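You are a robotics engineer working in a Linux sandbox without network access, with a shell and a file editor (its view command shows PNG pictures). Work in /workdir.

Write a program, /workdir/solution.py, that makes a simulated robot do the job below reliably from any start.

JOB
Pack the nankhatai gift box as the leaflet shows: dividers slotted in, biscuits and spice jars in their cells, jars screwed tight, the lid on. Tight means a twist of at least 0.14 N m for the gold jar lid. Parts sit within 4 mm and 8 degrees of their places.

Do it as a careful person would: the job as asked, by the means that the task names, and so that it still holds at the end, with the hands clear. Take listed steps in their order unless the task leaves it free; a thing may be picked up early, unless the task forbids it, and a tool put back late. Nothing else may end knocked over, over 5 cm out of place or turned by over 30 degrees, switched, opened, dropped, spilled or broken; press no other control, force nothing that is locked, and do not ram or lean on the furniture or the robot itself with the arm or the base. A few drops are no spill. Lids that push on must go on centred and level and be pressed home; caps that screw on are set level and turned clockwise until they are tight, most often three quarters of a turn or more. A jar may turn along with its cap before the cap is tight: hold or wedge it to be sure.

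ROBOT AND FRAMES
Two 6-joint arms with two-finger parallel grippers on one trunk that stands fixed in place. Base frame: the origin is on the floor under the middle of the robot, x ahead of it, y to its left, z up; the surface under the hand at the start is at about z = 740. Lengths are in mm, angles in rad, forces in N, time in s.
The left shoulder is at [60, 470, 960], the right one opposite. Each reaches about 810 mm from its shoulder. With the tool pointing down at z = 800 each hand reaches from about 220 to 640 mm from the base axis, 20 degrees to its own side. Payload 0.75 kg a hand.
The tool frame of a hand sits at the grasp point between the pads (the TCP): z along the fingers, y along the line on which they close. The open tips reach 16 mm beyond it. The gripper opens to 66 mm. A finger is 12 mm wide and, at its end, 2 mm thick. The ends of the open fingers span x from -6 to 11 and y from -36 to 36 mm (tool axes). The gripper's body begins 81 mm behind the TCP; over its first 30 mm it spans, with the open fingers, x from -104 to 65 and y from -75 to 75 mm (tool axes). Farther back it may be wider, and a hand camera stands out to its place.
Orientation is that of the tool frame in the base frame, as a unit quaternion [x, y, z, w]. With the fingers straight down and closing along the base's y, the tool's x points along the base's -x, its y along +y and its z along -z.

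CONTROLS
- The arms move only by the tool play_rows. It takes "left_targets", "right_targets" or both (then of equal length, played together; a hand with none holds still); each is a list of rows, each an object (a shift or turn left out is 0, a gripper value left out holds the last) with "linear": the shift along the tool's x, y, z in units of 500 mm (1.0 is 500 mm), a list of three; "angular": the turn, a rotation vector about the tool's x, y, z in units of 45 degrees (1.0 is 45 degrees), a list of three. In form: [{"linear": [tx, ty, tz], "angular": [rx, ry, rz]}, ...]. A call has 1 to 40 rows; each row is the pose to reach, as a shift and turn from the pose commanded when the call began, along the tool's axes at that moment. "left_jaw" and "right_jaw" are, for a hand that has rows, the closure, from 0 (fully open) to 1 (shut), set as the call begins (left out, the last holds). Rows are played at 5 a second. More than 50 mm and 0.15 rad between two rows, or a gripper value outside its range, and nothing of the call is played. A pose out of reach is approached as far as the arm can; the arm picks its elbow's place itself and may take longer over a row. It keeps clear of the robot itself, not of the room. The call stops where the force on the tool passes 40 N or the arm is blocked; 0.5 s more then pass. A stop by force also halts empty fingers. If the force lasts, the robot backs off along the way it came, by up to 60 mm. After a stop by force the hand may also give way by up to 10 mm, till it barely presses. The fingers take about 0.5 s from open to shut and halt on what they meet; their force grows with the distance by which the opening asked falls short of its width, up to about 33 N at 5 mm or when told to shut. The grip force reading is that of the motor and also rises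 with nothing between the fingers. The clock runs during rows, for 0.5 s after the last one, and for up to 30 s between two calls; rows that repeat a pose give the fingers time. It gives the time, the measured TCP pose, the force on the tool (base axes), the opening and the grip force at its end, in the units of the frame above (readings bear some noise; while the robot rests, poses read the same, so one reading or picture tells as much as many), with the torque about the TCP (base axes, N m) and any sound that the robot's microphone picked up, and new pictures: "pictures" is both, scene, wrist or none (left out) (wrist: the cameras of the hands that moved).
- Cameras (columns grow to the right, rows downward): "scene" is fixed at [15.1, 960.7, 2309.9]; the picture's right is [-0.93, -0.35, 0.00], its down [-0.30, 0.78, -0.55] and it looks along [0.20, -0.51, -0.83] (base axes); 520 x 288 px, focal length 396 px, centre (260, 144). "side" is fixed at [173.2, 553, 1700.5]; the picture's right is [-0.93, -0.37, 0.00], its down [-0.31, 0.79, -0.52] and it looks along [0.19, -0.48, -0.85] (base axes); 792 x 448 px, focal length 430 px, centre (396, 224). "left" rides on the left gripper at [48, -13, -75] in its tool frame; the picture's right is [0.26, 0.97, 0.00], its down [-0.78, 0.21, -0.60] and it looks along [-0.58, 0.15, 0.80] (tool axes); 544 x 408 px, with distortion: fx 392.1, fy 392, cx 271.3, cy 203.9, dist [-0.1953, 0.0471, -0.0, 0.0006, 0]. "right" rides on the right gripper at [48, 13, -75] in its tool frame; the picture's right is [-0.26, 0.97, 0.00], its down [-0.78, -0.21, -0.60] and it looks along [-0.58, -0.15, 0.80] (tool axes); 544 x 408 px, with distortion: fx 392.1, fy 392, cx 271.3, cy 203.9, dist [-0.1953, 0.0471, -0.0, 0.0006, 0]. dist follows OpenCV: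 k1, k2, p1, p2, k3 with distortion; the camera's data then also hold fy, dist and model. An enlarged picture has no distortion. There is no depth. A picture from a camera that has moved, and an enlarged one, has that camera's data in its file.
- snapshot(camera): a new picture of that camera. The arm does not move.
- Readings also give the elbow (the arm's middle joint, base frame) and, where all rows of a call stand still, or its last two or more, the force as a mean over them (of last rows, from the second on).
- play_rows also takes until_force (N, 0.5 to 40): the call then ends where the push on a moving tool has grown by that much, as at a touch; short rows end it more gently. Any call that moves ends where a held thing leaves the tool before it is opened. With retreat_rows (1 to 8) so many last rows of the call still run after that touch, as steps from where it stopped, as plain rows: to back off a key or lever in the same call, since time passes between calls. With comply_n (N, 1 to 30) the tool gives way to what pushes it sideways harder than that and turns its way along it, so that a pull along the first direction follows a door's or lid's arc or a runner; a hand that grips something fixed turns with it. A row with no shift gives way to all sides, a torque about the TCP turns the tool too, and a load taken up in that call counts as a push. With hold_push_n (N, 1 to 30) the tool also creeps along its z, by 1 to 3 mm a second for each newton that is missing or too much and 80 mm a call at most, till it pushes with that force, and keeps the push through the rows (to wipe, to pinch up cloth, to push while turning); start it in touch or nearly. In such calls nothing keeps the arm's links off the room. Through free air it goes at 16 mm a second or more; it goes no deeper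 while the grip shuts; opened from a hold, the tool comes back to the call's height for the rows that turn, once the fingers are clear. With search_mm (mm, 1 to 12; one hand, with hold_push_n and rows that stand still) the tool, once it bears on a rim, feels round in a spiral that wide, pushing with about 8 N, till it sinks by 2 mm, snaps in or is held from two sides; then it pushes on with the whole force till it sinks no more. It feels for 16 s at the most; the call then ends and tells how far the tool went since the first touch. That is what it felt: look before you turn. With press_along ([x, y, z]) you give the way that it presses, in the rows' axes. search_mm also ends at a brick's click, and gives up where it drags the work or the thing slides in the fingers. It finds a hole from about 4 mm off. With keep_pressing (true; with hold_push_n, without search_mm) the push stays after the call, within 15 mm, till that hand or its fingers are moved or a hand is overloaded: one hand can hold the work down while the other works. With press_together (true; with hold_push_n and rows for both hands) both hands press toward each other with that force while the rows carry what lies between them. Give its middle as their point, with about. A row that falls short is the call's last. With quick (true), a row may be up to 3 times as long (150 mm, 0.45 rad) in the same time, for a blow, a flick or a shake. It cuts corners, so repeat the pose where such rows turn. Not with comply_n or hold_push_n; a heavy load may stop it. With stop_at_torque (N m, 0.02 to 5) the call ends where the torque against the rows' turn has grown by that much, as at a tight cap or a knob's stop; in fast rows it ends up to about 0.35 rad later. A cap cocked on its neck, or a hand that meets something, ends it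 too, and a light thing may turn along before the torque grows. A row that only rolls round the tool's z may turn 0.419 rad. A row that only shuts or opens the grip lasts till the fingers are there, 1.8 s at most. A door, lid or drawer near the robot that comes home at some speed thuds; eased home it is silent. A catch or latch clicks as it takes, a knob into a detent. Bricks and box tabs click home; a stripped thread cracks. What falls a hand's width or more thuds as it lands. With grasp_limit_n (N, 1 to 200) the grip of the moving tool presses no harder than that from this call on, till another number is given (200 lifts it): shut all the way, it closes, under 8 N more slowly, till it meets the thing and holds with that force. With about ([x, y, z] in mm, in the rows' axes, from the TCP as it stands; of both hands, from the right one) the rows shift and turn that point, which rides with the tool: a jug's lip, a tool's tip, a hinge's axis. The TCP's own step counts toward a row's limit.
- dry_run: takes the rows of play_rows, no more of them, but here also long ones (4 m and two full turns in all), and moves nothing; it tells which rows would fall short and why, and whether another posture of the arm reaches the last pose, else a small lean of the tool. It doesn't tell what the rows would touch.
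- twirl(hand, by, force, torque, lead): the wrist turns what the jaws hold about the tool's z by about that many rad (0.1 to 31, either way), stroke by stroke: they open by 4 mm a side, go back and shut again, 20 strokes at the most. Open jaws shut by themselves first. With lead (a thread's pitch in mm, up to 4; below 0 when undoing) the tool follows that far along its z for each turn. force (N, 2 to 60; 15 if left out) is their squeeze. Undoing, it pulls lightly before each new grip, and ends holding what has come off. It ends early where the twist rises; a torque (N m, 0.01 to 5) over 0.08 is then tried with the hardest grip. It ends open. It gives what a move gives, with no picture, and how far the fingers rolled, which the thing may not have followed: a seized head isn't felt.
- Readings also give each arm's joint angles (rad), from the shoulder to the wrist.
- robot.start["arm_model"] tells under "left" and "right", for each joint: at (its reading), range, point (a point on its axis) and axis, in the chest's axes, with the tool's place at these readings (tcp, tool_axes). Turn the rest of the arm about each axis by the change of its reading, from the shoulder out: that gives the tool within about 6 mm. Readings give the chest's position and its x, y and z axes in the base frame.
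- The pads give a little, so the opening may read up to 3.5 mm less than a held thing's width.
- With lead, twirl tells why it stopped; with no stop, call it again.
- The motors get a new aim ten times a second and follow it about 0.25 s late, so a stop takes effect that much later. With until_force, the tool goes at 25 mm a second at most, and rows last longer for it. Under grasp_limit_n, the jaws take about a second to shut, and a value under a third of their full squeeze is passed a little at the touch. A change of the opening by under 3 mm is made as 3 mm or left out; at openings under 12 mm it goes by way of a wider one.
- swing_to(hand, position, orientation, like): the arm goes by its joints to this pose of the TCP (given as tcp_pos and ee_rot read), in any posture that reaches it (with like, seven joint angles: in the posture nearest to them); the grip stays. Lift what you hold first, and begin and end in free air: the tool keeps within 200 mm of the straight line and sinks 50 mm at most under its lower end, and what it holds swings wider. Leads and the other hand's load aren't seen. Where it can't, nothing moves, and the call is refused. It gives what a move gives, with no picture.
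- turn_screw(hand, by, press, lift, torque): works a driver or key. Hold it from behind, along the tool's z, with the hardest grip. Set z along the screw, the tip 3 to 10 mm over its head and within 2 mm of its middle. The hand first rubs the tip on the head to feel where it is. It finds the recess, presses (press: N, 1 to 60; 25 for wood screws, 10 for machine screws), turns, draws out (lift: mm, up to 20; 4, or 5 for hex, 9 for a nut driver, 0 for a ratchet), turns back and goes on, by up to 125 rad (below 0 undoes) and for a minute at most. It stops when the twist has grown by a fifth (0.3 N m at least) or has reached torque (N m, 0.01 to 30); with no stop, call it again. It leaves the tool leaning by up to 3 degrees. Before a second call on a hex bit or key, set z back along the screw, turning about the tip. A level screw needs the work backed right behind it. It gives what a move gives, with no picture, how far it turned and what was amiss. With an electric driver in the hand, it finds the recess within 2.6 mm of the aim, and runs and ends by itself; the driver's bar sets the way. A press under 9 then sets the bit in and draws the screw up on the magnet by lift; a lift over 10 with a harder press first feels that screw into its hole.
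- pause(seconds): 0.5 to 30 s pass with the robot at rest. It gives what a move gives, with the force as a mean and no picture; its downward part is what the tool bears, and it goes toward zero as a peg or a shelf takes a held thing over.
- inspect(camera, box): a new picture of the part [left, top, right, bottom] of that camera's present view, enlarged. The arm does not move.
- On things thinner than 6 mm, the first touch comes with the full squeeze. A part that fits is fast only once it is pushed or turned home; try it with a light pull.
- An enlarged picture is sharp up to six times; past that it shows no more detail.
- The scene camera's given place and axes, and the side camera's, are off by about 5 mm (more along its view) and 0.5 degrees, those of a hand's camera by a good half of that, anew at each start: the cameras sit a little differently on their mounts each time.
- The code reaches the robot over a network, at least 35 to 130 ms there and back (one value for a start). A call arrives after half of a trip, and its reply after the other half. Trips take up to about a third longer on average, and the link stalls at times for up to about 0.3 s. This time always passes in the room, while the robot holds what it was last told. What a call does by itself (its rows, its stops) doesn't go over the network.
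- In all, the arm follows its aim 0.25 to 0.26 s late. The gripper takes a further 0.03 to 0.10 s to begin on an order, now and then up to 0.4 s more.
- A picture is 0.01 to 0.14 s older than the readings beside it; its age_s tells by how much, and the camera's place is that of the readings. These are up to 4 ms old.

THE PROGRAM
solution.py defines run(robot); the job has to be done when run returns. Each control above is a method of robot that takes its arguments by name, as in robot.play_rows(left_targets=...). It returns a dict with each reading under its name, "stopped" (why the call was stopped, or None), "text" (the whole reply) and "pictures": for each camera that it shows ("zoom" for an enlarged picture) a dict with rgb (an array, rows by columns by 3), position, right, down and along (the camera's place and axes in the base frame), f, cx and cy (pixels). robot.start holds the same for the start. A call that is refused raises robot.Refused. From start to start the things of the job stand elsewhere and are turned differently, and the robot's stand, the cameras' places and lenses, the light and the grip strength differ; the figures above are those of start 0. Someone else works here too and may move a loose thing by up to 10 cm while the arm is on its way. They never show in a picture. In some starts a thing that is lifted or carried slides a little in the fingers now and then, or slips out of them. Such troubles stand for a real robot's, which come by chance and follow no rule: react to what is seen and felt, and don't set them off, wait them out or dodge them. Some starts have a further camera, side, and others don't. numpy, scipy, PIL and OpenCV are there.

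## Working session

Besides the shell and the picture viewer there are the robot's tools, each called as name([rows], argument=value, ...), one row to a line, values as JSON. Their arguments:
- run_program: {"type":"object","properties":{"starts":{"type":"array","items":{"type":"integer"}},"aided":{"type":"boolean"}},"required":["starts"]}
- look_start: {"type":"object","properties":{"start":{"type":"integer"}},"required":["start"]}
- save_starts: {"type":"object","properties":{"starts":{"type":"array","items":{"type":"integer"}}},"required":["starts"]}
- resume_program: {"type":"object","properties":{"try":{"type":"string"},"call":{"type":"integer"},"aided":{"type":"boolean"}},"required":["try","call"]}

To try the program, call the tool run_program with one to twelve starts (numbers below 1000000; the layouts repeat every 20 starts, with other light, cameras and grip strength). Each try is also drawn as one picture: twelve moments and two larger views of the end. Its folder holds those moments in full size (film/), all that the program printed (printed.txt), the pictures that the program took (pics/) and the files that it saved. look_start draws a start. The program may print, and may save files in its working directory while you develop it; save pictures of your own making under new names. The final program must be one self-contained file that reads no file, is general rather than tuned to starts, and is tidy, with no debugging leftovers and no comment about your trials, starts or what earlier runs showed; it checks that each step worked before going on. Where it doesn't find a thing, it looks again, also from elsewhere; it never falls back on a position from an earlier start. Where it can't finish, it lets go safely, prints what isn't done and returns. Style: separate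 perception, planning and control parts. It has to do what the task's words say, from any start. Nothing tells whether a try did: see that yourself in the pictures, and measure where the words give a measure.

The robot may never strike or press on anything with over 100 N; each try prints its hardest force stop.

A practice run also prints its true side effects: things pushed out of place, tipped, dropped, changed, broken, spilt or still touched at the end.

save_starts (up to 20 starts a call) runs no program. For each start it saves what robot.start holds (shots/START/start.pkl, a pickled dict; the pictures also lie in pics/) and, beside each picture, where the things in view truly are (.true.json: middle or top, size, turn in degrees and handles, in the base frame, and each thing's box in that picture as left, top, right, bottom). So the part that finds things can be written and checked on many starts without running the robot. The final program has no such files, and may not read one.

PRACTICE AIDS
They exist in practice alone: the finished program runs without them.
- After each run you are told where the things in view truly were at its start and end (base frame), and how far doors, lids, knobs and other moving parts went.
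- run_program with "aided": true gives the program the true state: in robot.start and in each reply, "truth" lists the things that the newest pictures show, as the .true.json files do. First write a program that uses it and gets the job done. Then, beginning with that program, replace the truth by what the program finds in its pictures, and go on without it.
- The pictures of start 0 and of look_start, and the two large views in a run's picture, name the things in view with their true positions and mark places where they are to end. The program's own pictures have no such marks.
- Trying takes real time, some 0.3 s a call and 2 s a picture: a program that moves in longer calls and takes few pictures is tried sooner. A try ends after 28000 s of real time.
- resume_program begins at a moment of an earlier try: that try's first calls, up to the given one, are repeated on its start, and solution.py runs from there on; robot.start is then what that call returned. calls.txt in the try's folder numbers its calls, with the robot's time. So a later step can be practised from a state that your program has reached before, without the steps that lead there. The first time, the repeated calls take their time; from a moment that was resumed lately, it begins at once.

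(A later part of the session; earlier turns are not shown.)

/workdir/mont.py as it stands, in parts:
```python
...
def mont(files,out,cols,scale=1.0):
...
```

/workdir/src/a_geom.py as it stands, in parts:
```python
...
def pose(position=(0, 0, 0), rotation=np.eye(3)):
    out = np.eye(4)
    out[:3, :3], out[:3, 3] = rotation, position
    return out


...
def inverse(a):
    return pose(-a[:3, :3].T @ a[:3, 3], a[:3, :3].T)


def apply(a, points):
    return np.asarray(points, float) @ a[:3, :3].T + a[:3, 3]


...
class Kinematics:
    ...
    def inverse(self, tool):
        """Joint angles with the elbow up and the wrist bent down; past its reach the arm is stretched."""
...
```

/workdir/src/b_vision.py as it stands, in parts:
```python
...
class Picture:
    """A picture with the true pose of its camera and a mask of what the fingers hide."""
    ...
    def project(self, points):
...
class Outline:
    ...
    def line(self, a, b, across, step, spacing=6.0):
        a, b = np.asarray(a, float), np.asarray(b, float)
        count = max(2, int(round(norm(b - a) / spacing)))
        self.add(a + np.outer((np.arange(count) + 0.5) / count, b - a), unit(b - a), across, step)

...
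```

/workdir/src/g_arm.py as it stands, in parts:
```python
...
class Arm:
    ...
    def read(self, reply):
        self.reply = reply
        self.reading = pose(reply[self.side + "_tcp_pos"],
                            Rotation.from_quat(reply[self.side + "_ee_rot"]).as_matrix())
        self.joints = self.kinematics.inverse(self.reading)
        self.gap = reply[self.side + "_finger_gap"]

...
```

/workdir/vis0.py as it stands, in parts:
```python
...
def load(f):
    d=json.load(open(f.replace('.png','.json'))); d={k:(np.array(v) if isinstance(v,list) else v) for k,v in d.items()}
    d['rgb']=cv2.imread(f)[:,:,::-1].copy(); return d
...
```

```bash
cd /workdir && cat src/e_calib.py src/g_arm.py src/dev.py src/x1.py; cat mont.py crop.py
```

```text
# =============================================================================
# Perception: where a hand truly is
# =============================================================================

class HandModel:
    """Turns a hand's readings into its true pose and that of its camera.

    The errors are: an offset in each joint, a shift and turn of the whole arm, and a
    shift and turn of the camera on its mount. They are fitted to pictures of the box.
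    """
    SPREAD = np.r_[np.array([1.2, 0.8, 0.8, 3, 1.2, 2.5]) * DEG, [4] * 3, [0.4 * DEG] * 3, [3] * 3, [0.3 * DEG] * 3]

    def __init__(self, kinematics, reading, shot):
        self.kinematics = kinematics
        self.given_mount = inverse(reading) @ camera_reading(shot)
        self.pivot = pose((420, 0, TABLE))
        self.set_errors(np.zeros(len(self.SPREAD)))

    def set_errors(self, errors):
        self.errors = errors
        values = errors * self.SPREAD
        self.offsets = values[:6]
        self.base = nudged(self.pivot, values[6:12]) @ inverse(self.pivot)
        self.mount = nudged(self.given_mount, values[12:])

    def tool(self, joints):
        return self.base @ self.kinematics.forward(joints + self.offsets)

    def joints(self, tool):
        return self.kinematics.inverse(inverse(self.base) @ tool) - self.offsets


def camera_reading(shot):
    return pose(shot["position"], orthonormal(np.stack([shot["right"], shot["down"], shot["along"]], 1)))


class Calibration:
    """Fits both hands' errors, and the box's place, to all sightings of the box."""
    FLOOR = np.diag(np.r_[[0.25] * 3, [0.07 * DEG] * 3] ** 2)

    def __init__(self, models):
        self.models = models
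        self.places = []
        self.sightings = []

    def new_place(self, box):
        """Begins a series of sightings during which the box stands still."""
        self.places.append(np.r_[box[:2, 3], yaw_of(box) * 100])

    def box(self, place=None):
        x, y, yaw = self.places[-1] if place is None else place
        return flat_pose(x, y, TABLE, yaw / 100)

    def add(self, model, joints, picture, fit):
        covariance = np.linalg.inv(fit.information + np.diag([1e-3] * 3 + [10] * 3)) * 2 + self.FLOOR
        whitening = np.linalg.cholesky(np.linalg.inv(covariance)).T
        self.sightings.append((model, joints, inverse(picture.camera) @ fit.pose, whitening, len(self.places) - 1))

    def misfits(self, places):
        return np.array([whitening @ difference(model.tool(joints) @ model.mount @ seen, self.box(places[place]))
                         for model, joints, seen, whitening, place in self.sightings])

    def solve(self):
        """Returns each sighting's misfit, in standard deviations."""
        count = len(self.models) * len(HandModel.SPREAD)

        def residuals(x):
            for model, errors in zip(self.models, np.split(x[:count], len(self.models))):
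                model.set_errors(errors)
            misfit = self.misfits(x[count:].reshape(-1, 3))
            return np.r_[(misfit / (1 + (norm(misfit)[:, None] / 8) ** 2) ** 0.25).ravel(), x[:count]]

        best = least_squares(residuals, np.concatenate([m.errors for m in self.models] + self.places),
                             x_scale="jac", max_nfev=12).x
        residuals(best)
        self.places = list(best[count:].reshape(-1, 3))
        return norm(self.misfits(self.places))


# =============================================================================
# Control: one arm
# =============================================================================

class Arm:
    """Moves one hand to true poses, making up for the sag and the friction of its joints."""
    ROW_TURN = 0.11
    OPEN = 66.0

    def __init__(self, robot, side):
        self.robot, self.side = robot, side
        self.kinematics = Kinematics(robot.start, side)
        self.read(robot.start)
        self.model = HandModel(self.kinematics, self.reading, robot.start["pictures"][side])
        self.drag = np.zeros(6)
        self.command = self.joints + self.lag(self.joints, self.drag)

    def read(self, reply):
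        self.reply = reply
        self.reading = pose(reply[self.side + "_tcp_pos"],
                            Rotation.from_quat(reply[self.side + "_ee_rot"]).as_matrix())
        self.joints = self.kinematics.inverse(self.reading)
        self.gap = reply[self.side + "_finger_gap"]

    @property
    def tool(self):
        return self.model.tool(self.joints)

    def lag(self, q, drag):
        """Command less reading for each joint; drag is +1 or -1 by the way that it last moved."""
        upper, fore = np.sin(q[1] + self.kinematics.crank), np.sin(q[1] + q[2])
        hand = 0.2 * (fore * np.cos(q[4]) + np.cos(q[1] + q[2]) * np.sin(q[4]) * np.cos(q[3]))
        sag = np.array([0, -14 * upper - 12 * fore - 29 * hand, -7 * fore + 4 * hand, 0, -13 * hand, 0])
        friction = np.array([2, 8 + 9 * abs(upper) + 5 * hand, 6.3, 2.5, 4.2, 2])
        return (sag + drag * friction) / 1000

    def line(self, a, b, step):
        """Joint angles along the straight way between two true poses."""
        change = difference(b, a)
        count = int(np.ceil(max(norm(change[:3]) / step, norm(change[3:]) / self.ROW_TURN, 1e-3)))
        return [self.model.joints(nudged(a, change * k / count)) for k in range(1, count + 1)]

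    def sweep(self, a, b, step=35.0):
        """Joint angles along the straight way between two sets of joint angles."""
        for count in itertools.count(1):
            path = [a + (b - a) * k / count for k in range(count + 1)]
            poses = [self.kinematics.forward(q) for q in path]
            changes = np.array([difference(p, q) for p, q in zip(poses[1:], poses)])
            if norm(changes[:, :3]).max() <= step and norm(changes[:, 3:]).max() <= self.ROW_TURN:
                return path[1:]

    def follow(self, path, opening=None, hold=1, touch=False, **options):
        """Plays a path of joint angles. With touch, a lag at its end counts as contact, not as drift."""
        for first in range(0, len(path), 36):
            last = first + 36 >= len(path)
            origin, before, previous = inverse(self.kinematics.forward(self.command)), self.joints, self.joints
            rows = []
            for q in path[first:first + 36]:
                self.drag = np.clip(self.drag + (q - previous) / 0.001, -1, 1)
                self.command, previous = q + self.lag(q, self.drag), q
                row = origin @ self.kinematics.forward(self.command)
                rows.append({"linear": (row[:3, 3] / 500).tolist(), "angular": (rotvec(row) / (np.pi / 4)).tolist()})
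            call = {self.side + "_targets": rows + rows[-1:] * (hold if last else 0)}
            if opening is not None:
                call[self.side + "_jaw"] = float(np.clip(1 - opening / self.OPEN, 0, 1))
            self.read(self.robot.play_rows(**call, **(options if last else {})))
            if not touch:
                self.settle(before)
        return self.reply

    def settle(self, before):
        """Takes the arm's place in free air as the new base of the friction model."""
        sag = self.lag(self.joints, 0)
        held = np.clip((self.command - self.joints - sag) / (self.lag(self.joints, 1) - sag), -1, 1)
        self.drag = np.where(abs(self.joints - before) > 0.003, self.drag, held)
        self.command = self.joints + self.lag(self.joints, self.drag)

    def move(self, target, step=30.0, **options):
        return self.follow(self.line(self.tool, target, step), **options)

    def swing(self, target, **options):
        return self.follow(self.sweep(self.joints, self.model.joints(target)), **options)

    def picture(self):
        """The hand camera's present view."""
        shot = self.reply.get("pictures", {}).get(self.side)
        if shot is None:
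            shot = self.robot.snapshot(camera=self.side)["pictures"][self.side]
        return Picture(shot, self.tool @ self.model.mount)


import pickle, time
np.set_printoptions(precision=2,suppress=True,linewidth=200)
class Log:
    def __init__(s,robot):
        s._r=robot; s.start=robot.start; s.Refused=robot.Refused; s.n=0; s.f=open('log.pkl','wb'); s.keep('start',{},robot.start)
    def keep(s,n,kw,r):
        d={k:v for k,v in r.items() if k!='pictures'}
        d['pictures']={c:{a:(b if a!='rgb' else cv2.imencode('.png',b)[1].tobytes()) for a,b in p.items()} for c,p in r.get('pictures',{}).items()}
        pickle.dump((n,kw,d),s.f); s.f.flush(); s.last=r
    def __getattr__(s,n):
        def f(**kw):
            r=getattr(s._r,n)(**kw); s.n+=1; s.keep(n,kw,r); return r
        return f
def aim(arm,target,dist,az,out=0,lat=0,yaw=0):
    R=rot_z(az)@rot_y(-out*DEG)@turn(EX*lat*DEG)@rot_z(yaw*DEG)@TOOL_DOWN
    m=arm.model.mount
    return pose(target-R@(m[:3,3]+m[:3,:3]@unit(np.array([0,-.27,1]))*dist),R)
def reach(arm,T):
    q=arm.model.joints(T); return q[2]>.15 and np.all(q>arm.kinematics.limits[:,0]+.05) and np.all(q<arm.kinematics.limits[:,1]-.05)
def heading(arm,p): return np.arctan2(*(p-arm.kinematics.shoulder)[[1,0]])
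def quick_calib(robot):
    A={s:Arm(robot,s) for s in ('left','right')}
    t=[t for t in robot.start['truth'] if t['name']=='gift box'][0]
    cal=Calibration([a.model for a in A.values()]); cal.new_place(flat_pose(*t['centre'][:2],740,t['yaw']*DEG))
    A['right'].swing(pose([300,-450,1000],TOOL_DOWN))
    for side,sg in (('left',-1),('right',1)):
        a=A[side]; first=True
        for dist,yaw,out,lat in ((300,0,10,0),(230,0,25,0),(400,0,40,0),(250,40,15,25),(250,90,20,0),(250,-40,15,-25),(250,-90,20,0),(350,-30,30,-20),(350,30,30,20)):
            b=cal.box(); T=aim(a,b[:3,3],dist,heading(a,b[:3,3]),out,lat,yaw)
            if not reach(a,T): continue
            a.swing(T,pictures='wrist'); p=a.picture()
            f=fit_outline([p],box_outline,b,[15,15,10,.08,.08,.08],(30,20,12,6,3,2))
            if f.good(.6,80): cal.add(a.model,a.joints,p,f)
            t0=time.time(); r=cal.solve(); print(side,f.matched,f.seen,r,round(time.time()-t0,2))
        a.swing(pose([300,-450*sg,1000],TOOL_DOWN))
        print(a.model.errors*a.model.SPREAD/np.r_[[DEG]*6,1,1,1,[DEG]*3,1,1,1,[DEG]*3])
    print(cal.places)
    return A,cal
SAVED=[]
def keep(name,p,arm):
    SAVED.append((name,p.rgb.astype(np.uint8),p.camera,p.focal,p.centre,p.dist,arm.tool,arm.gap)); pickle.dump(SAVED,open('views.pkl','wb'))
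def zoom(arm,P,w):
    p=arm.picture(); c=p.project(P); h=w*.75
    x=np.clip(c[0]-w/2,0,544-w); y=np.clip(c[1]-h/2,0,408-h)
    shot=arm.robot.inspect(camera=arm.side,box=[int(x),int(y),int(x+w),int(y+h)])['pictures']['zoom']
    return Picture(shot,p.camera)
def run(robot):
    robot=Log(robot); A,cal=quick_calib(robot); L,R=A['left'],A['right']
    tr=robot.start['truth']
    def get(n,i=0): return np.array([t['centre'] for t in tr if n in t['name']][i])
    for a,P,views in ((L,get('pistachio'),((150,0,0),(170,0,35),(150,-90,0))),(L,get('clove'),((150,0,0),(170,0,35))),(L,get('saffron'),((150,0,0),)),(L,get('gold jar'),((150,0,0),(170,0,35))),
        (L,get('long'),((230,0,30),(200,-60,0))),(L,get('short'),((260,0,30),)),(R,get('cardamom'),((150,0,0),(190,0,35))),(R,get('cocoa'),((150,0,0),)),(R,get('box lid'),((300,0,10),(320,0,40),(190,0,10)))):
        for dist,yaw,out in views:
            T=aim(a,P,dist,heading(a,P),out,0,yaw)
            if not reach(a,T): print('no',P); continue
            a.move(shifted(a.tool,[0,0,max(0,900-a.tool[2,3])])); a.swing(shifted(T,[0,0,max(0,900-T[2,3])])); a.move(T,pictures='wrist'); keep('v',a.picture(),a)
            if dist<200: keep('z',zoom(a,P,220),a)
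    # the fingers
    L.move(shifted(L.tool,[0,0,100])); R.move(shifted(R.tool,[0,0,100]))
    R.swing(aim(R,np.array([350,130,930.]),280,1.3,50,0,0),pictures='wrist')
    for yaw,op in ((0,66),(-90,66),(-90,30),(-90,0)):
        L.swing(pose([350,130,900],rot_z(yaw*DEG)@TOOL_DOWN),opening=op,hold=4,pictures='wrist'); keep('own',L.picture(),L)
        R.reply={}; keep('other',zoom(R,np.array([350,130,930.]),280),L)
import sys,cv2,numpy as np
def mont(files,out,cols,scale=1.0):
    ims=[cv2.imread(f) if isinstance(f,str) else f for f in files]
    ims=[cv2.resize(i,None,fx=scale,fy=scale,interpolation=cv2.INTER_AREA if scale<1 else cv2.INTER_CUBIC) for i in ims]
    h=max(i.shape[0] for i in ims); w=max(i.shape[1] for i in ims)
    rows=(len(ims)+cols-1)//cols
    M=np.zeros((rows*h,cols*w,3),np.uint8)
    for k,i in enumerate(ims):
        r,c=divmod(k,cols); M[r*h:r*h+i.shape[0],c*w:c*w+i.shape[1]]=i
        if isinstance(files[k],str): cv2.putText(M,'/'.join(files[k].split('/')[-3:]).replace('/pics','').replace('.png',''),(c*w+3,r*h+14),0,0.45,(0,255,255),1)
    cv2.imwrite(out,M)
if __name__=='__main__':
    mont(sys.argv[4:],sys.argv[1],int(sys.argv[2]),float(sys.argv[3]))
import sys,cv2,numpy as np
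def crop(f,x0,y0,x1,y1,k,gain=1.0):
    im=cv2.imread(f)[y0:y1,x0:x1]
    im=cv2.resize(np.clip(im*gain,0,255).astype(np.uint8),None,fx=k,fy=k,interpolation=cv2.INTER_CUBIC)
    st=10 if k>=5 else 20 if k>=2.5 else 50
    for x in range((x0+st-1)//st*st,x1,st):
        X=int((x-x0+.5)*k); cv2.line(im,(X,0),(X,6),(0,255,255),1); cv2.putText(im,str(x),(X-10,17),0,0.35,(0,255,255),1)
    for y in range((y0+st-1)//st*st,y1,st):
        Y=int((y-y0+.5)*k); cv2.line(im,(0,Y),(6,Y),(0,255,255),1); cv2.putText(im,str(y),(7,Y+4),0,0.35,(0,255,255),1)
    return im
if __name__=='__main__':
    a=sys.argv
    cv2.imwrite(a[1],crop(a[2],*map(int,a[3:7]),float(a[7]),float(a[8]) if len(a)>8 else 1.0))
```

```bash
cd /workdir && cat > t10.py <<'E'
import pickle,cv2,numpy as np
from mont import mont
V=pickle.load(open('runs/008_start0/views.pkl','rb'))
for i,v in enumerate(V): print(i,v[0],v[1].shape,v[3],v[7], v[2][:3,3].round(0))
ims=[]
for i,v in enumerate(V):
    im=cv2.resize(v[1][:,:,::-1],(544,408),interpolation=cv2.INTER_AREA).copy()
    cv2.putText(im,str(i),(5,20),0,0.7,(0,255,255),2); ims.append(im)
    cv2.imwrite(f'v/view{i}.png',v[1][:,:,::-1])
mont(ims[:12],'v/m1.png',4,0.9); mont(ims[12:24],'v/m2.png',4,0.9); mont(ims[24:],'v/m3.png',4,0.9)
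E
python3 t10.py
```

```text
0 v (408, 544, 3) [392.1 392. ] 65.9 [376. 264. 910.]
1 z (410, 544, 3) [903.4 903.4] 65.9 [376. 264. 910.]
2 v (408, 544, 3) [392.1 392. ] 65.9 [445. 302. 909.]
3 z (410, 544, 3) [904.3 904.3] 65.9 [445. 302. 909.]
4 v (408, 544, 3) [392.1 392. ] 65.9 [466. 459. 902.]
5 z (410, 544, 3) [902.3 902.3] 65.9 [466. 459. 902.]
6 v (408, 544, 3) [392.1 392. ] 65.9 [360. 373. 909.]
7 z (410, 544, 3) [905.3 905.3] 65.9 [360. 373. 909.]
8 v (408, 544, 3) [392.1 392. ] 65.9 [274. 413. 894.]
9 z (410, 544, 3) [902.9 902.9] 65.9 [274. 413. 894.]
10 v (408, 544, 3) [392.1 392. ] 65.9 [308. 346. 903.]
11 v (408, 544, 3) [392.1 392. ] 65.9 [452. 367. 944.]
12 v (408, 544, 3) [392.1 392. ] 65.9 [361. 342. 921.]
13 v (408, 544, 3) [392.1 392. ] 65.9 [ 261. -350.  904.]
14 z (410, 544, 3) [905.3 905.3] 65.9 [ 261. -350.  904.]
15 v (408, 544, 3) [392.1 392. ] 65.9 [ 167. -395.  887.]
16 z (410, 544, 3) [887. 887.] 65.9 [ 167. -395.  887.]
17 v (408, 544, 3) [392.1 392. ] 65.9 [ 322. -428.  895.]
18 z (410, 544, 3) [900.9 900.9] 65.9 [ 322. -428.  895.]
19 v (408, 544, 3) [392.1 392. ] 65.9 [ 382. -294. 1043.]
20 v (408, 544, 3) [392.1 392. ] 65.9 [ 267. -343.  941.]
21 v (408, 544, 3) [392.1 392. ] 65.9 [ 436. -279.  949.]
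22 z (410, 544, 3) [902.3 902.3] 65.9 [ 436. -279.  949.]
23 own (408, 544, 3) [392.1 392. ] 65.9 [303. 116. 972.]
24 other (410, 544, 3) [699.4 699.4] 65.9 [ 255. -117. 1023.]
25 own (408, 544, 3) [392.1 392. ] 65.9 [337. 179. 973.]
26 other (410, 544, 3) [699.4 699.4] 65.9 [ 255. -117. 1023.]
27 own (408, 544, 3) [392.1 392. ] 30.0 [338. 177. 973.]
28 other (410, 544, 3) [699.4 699.4] 30.0 [ 255. -117. 1023.]
29 own (408, 544, 3) [392.1 392. ] 0.0 [335. 178. 974.]
30 other (410, 544, 3) [699.4 699.4] 0.0 [ 255. -117. 1023.]
```

View /workdir/v/m1.png

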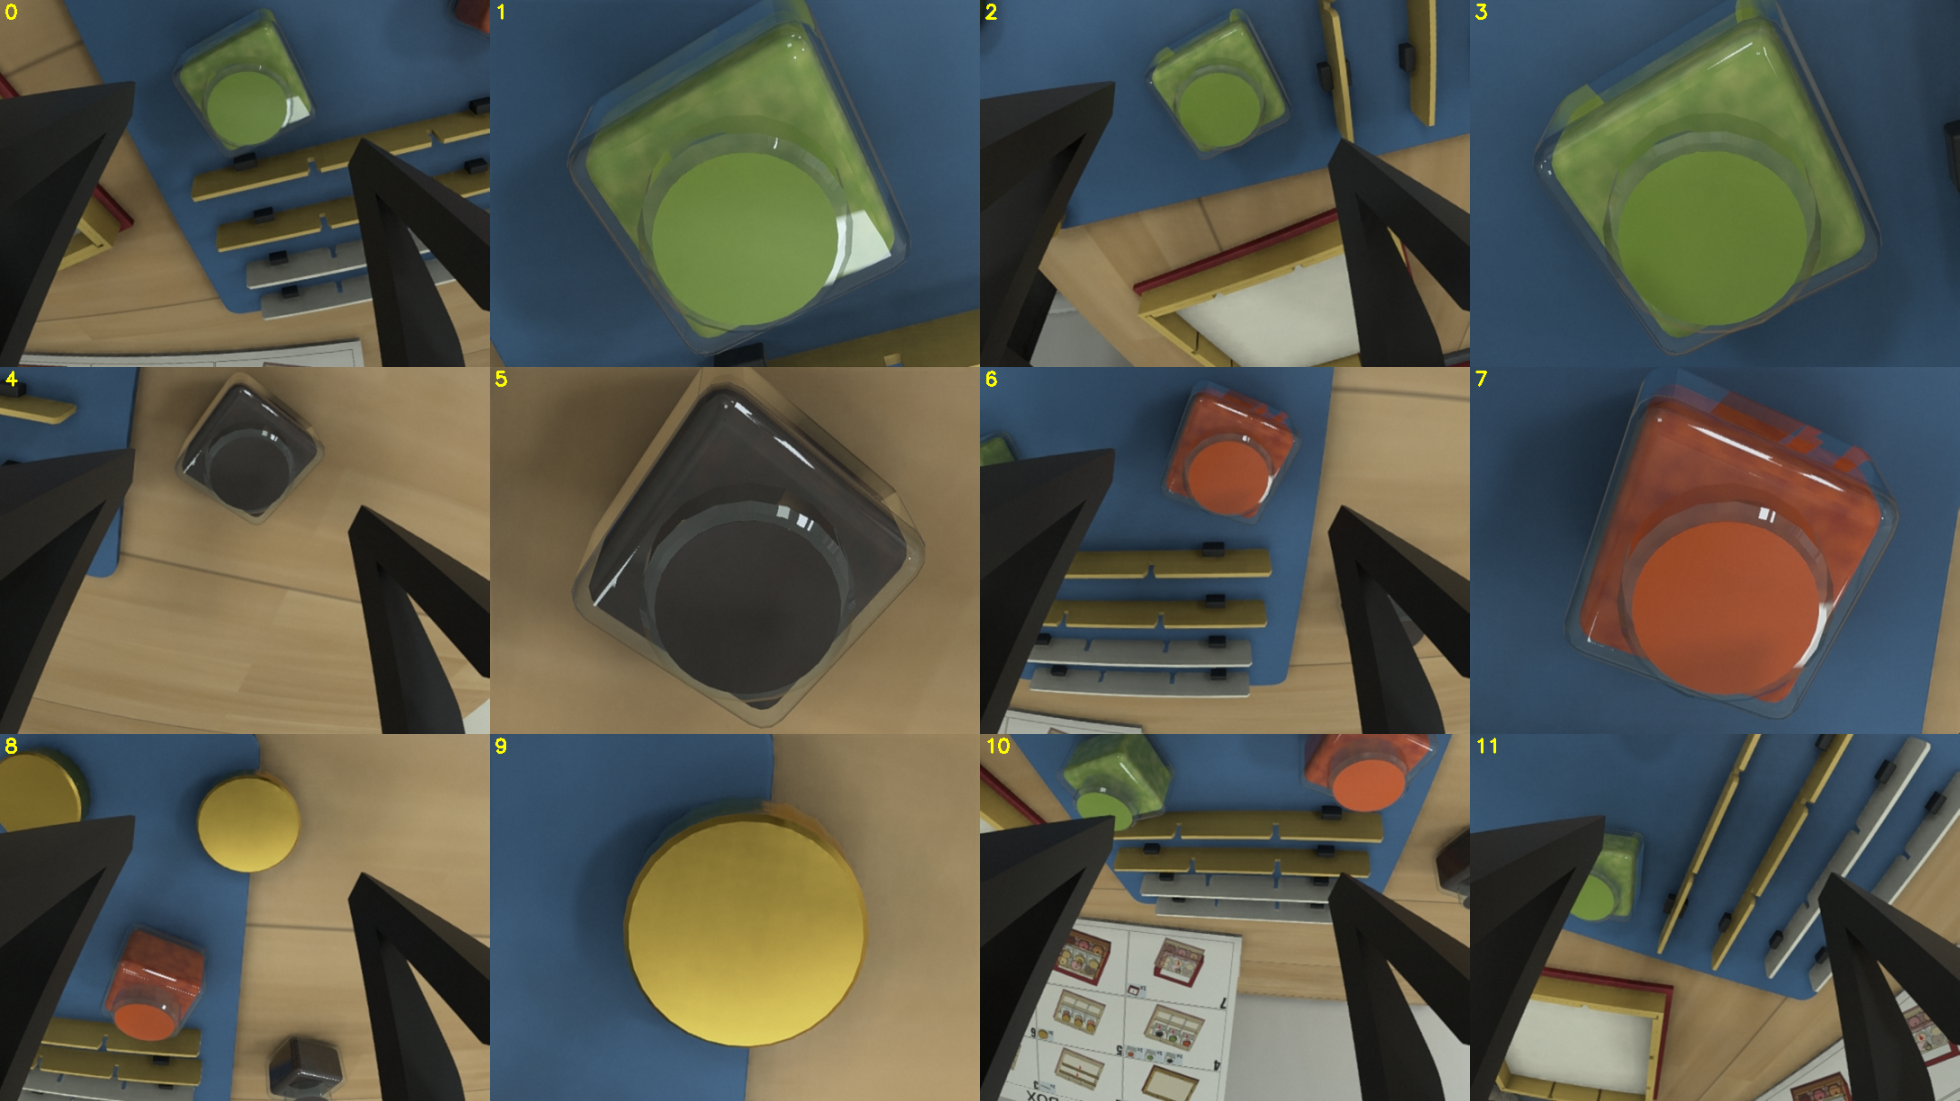

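View /workdir/v/m2.png

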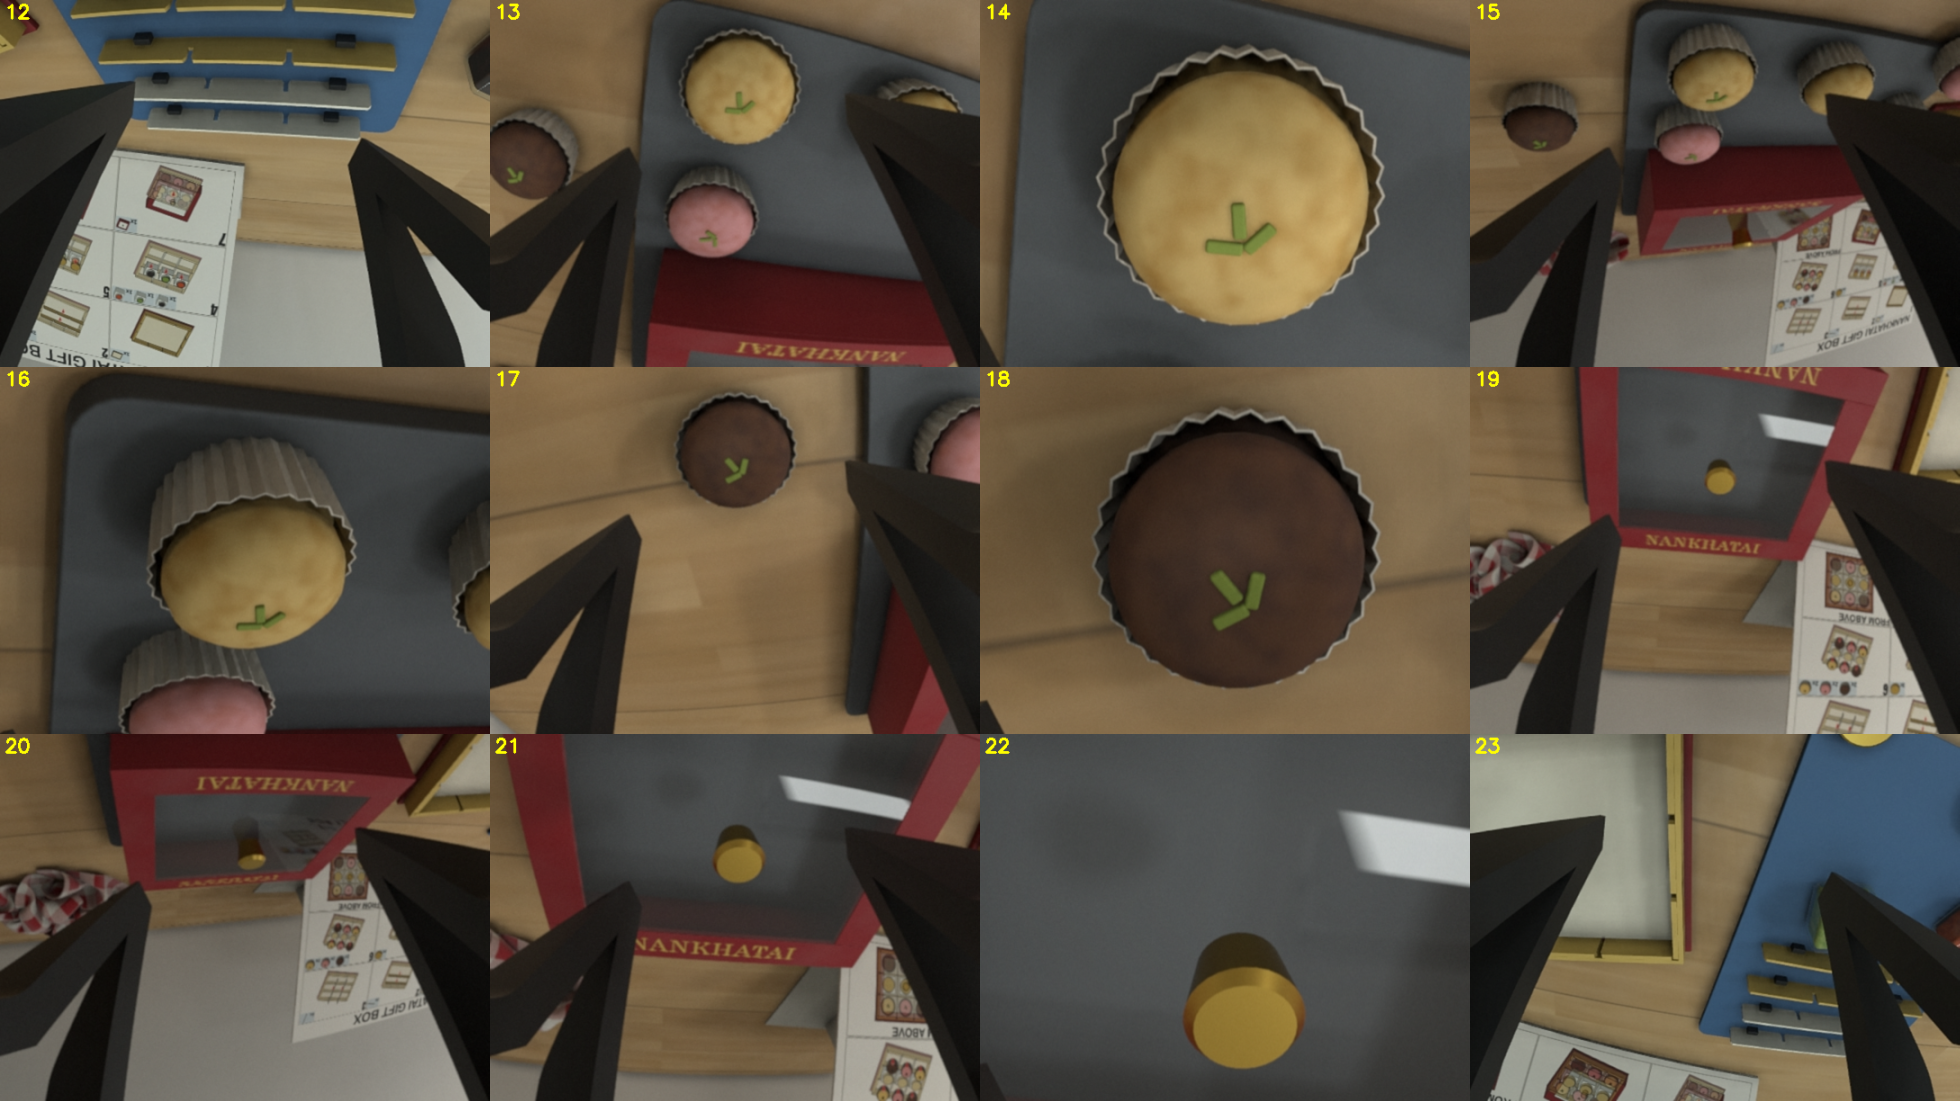

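View /workdir/v/m3.png

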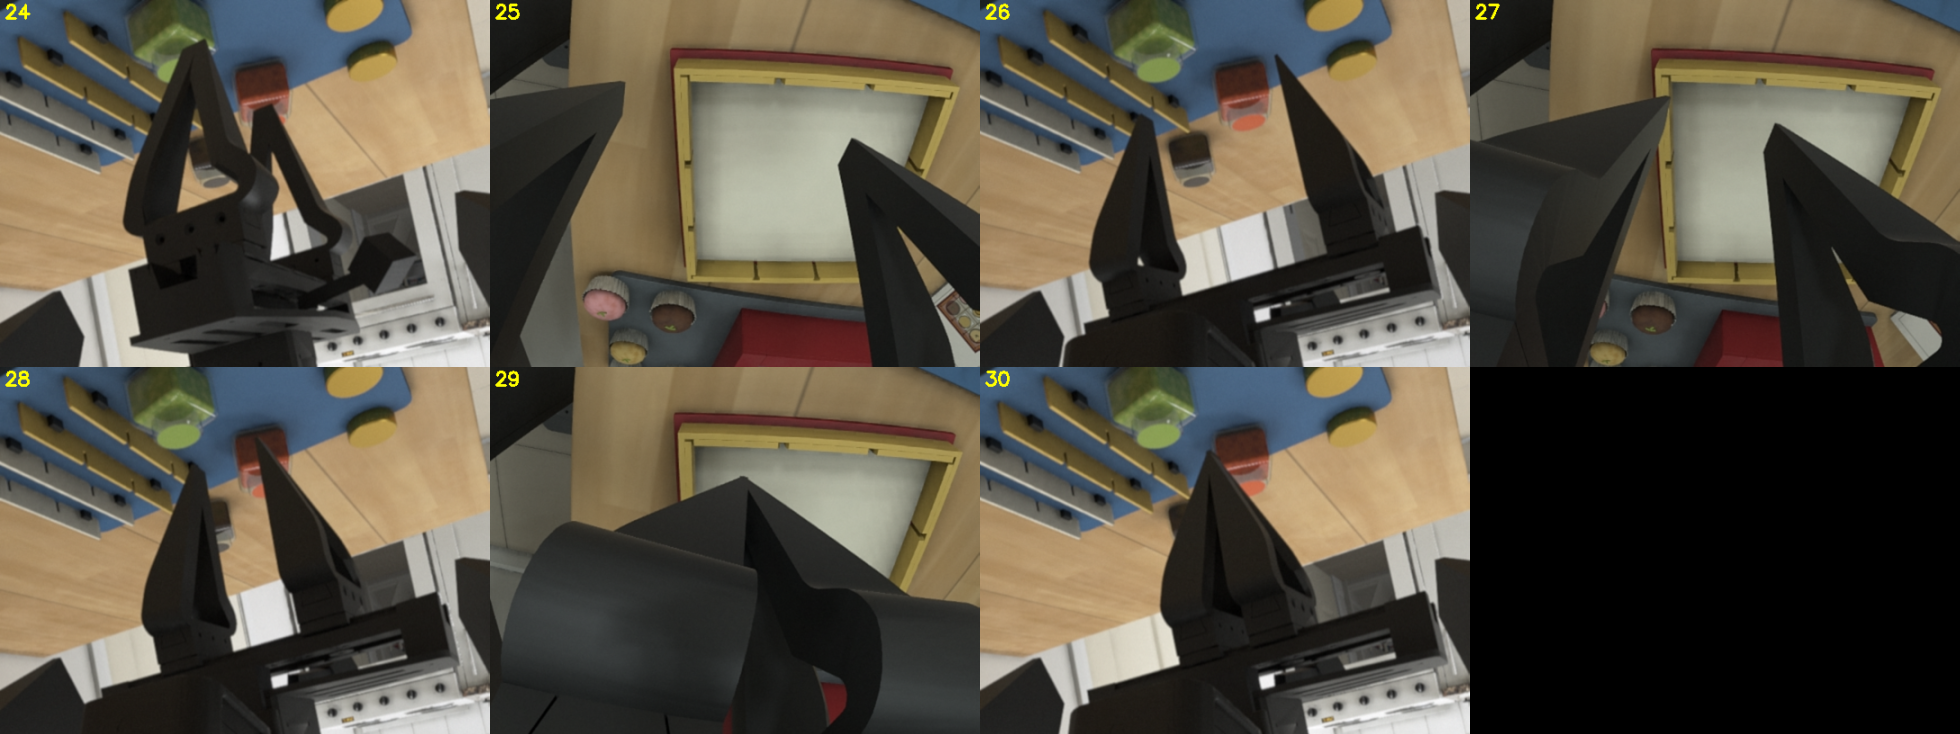

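```bash
cd /workdir && cat > lib2.py <<'E'
import pickle,cv2,numpy as np
src=''.join(open(f'/workdir/src/{n}.py').read() for n in ('a_geom','b_vision','c_parts','e_calib'))
exec(src)
from mont import mont
np.set_printoptions(precision=2,suppress=True,linewidth=200)
def pic(v):
    p=Picture(dict(rgb=v[1],f=v[3][0],fy=v[3][1],cx=v[4][0]+.5,cy=v[4][1]+.5,dist=v[5]),v[2]); p.tool=v[6]; p.gap=v[7]; return p
def ray(p,px):
    px=np.asarray(px,float).reshape(-1,1,2)
    K=np.array([[p.focal[0],0,p.centre[0]],[0,p.focal[1],p.centre[1]],[0,0,1]])
    u=cv2.undistortPointsIter(px,K,p.dist,None,None,(3,50,1e-9))[:,0]
    return np.c_[u,np.ones(len(u))]@p.camera[:3,:3].T
def onplane(p,px,P0,n):
    r=ray(p,px); e=p.camera[:3,3]; return e+r*(((P0-e)@n)/(r@n))[:,None]
def rectify(p,T,xr,yr,k,gain=1.0,grid=10):
    """view of plane z=0 of pose T"""
    xs=np.arange(xr[0],xr[1],1/k)+.5/k; ys=np.arange(yr[0],yr[1],1/k)+.5/k
    X,Y=np.meshgrid(xs,ys); P=apply(T,np.stack([X,Y,0*X],-1))
    px=p.project(P).astype(np.float32)
    im=cv2.remap(p.rgb,px,None,cv2.INTER_CUBIC)
    im=np.clip(255*(np.clip(im,0,255)/255)**(1/gain),0,255).astype(np.uint8)[:,:,::-1].copy()
    ov=im.copy()
    for x in range(int(np.ceil(xr[0]/grid))*grid,int(xr[1])+1,grid):
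        u=int((x-xr[0])*k); cv2.line(ov,(u,0),(u,im.shape[0]),(0,255,255),1); cv2.putText(im,str(x),(u+2,12),0,.4,(0,255,255),1)
    for y in range(int(np.ceil(yr[0]/grid))*grid,int(yr[1])+1,grid):
        u=int((y-yr[0])*k); cv2.line(ov,(0,u),(im.shape[1],u),(0,255,255),1); cv2.putText(im,str(y),(2,u-2),0,.4,(0,255,255),1)
    return cv2.addWeighted(im,.75,ov,.25,0)
E
cat > t10.py <<'E'
from lib2 import *
V=[pic(v) for v in pickle.load(open('runs/008_start0/views.pkl','rb'))]
ims=[]
# finger inner plane y=+-gap/2, seen from other camera
T=V[23].tool
ims.append(rectify(V[24],T@pose((0,-33,0),np.array([[1,0,0],[0,0,-1],[0,1,0.]])),(-70,70),(-110,30),5,2))
ims.append(rectify(V[24],T@pose((0,33,0),np.array([[1,0,0],[0,0,-1],[0,1,0.]])),(-70,70),(-110,30),5,2))
T=V[25].tool
ims.append(rectify(V[26],T@pose((0,0,0),np.array([[0,0,1],[1,0,0],[0,1,0.]])),(-70,70),(-110,30),5,2))
T=V[29].tool
ims.append(rectify(V[30],T@pose((0,0,0),np.array([[0,0,1],[1,0,0],[0,1,0.]])),(-70,70),(-110,30),5,2))
T=V[25].tool
ims.append(rectify(V[25],T@pose((0,-33,0),np.array([[1,0,0],[0,0,-1],[0,1,0.]])),(-70,70),(-110,30),5,2.5))
ims.append(rectify(V[25],T@pose((0,33,0),np.array([[1,0,0],[0,0,-1],[0,1,0.]])),(-70,70),(-110,30),5,2.5))
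mont(ims,'v/m1.png',3,.9)
for i in (24,26): print(apply(inverse(V[i-1].tool),V[i].camera[:3,3]))
E
python3 t10.py
```

```text
[  95.7  -245.75 -126.56]
[-247.98  -95.92 -123.05]
```

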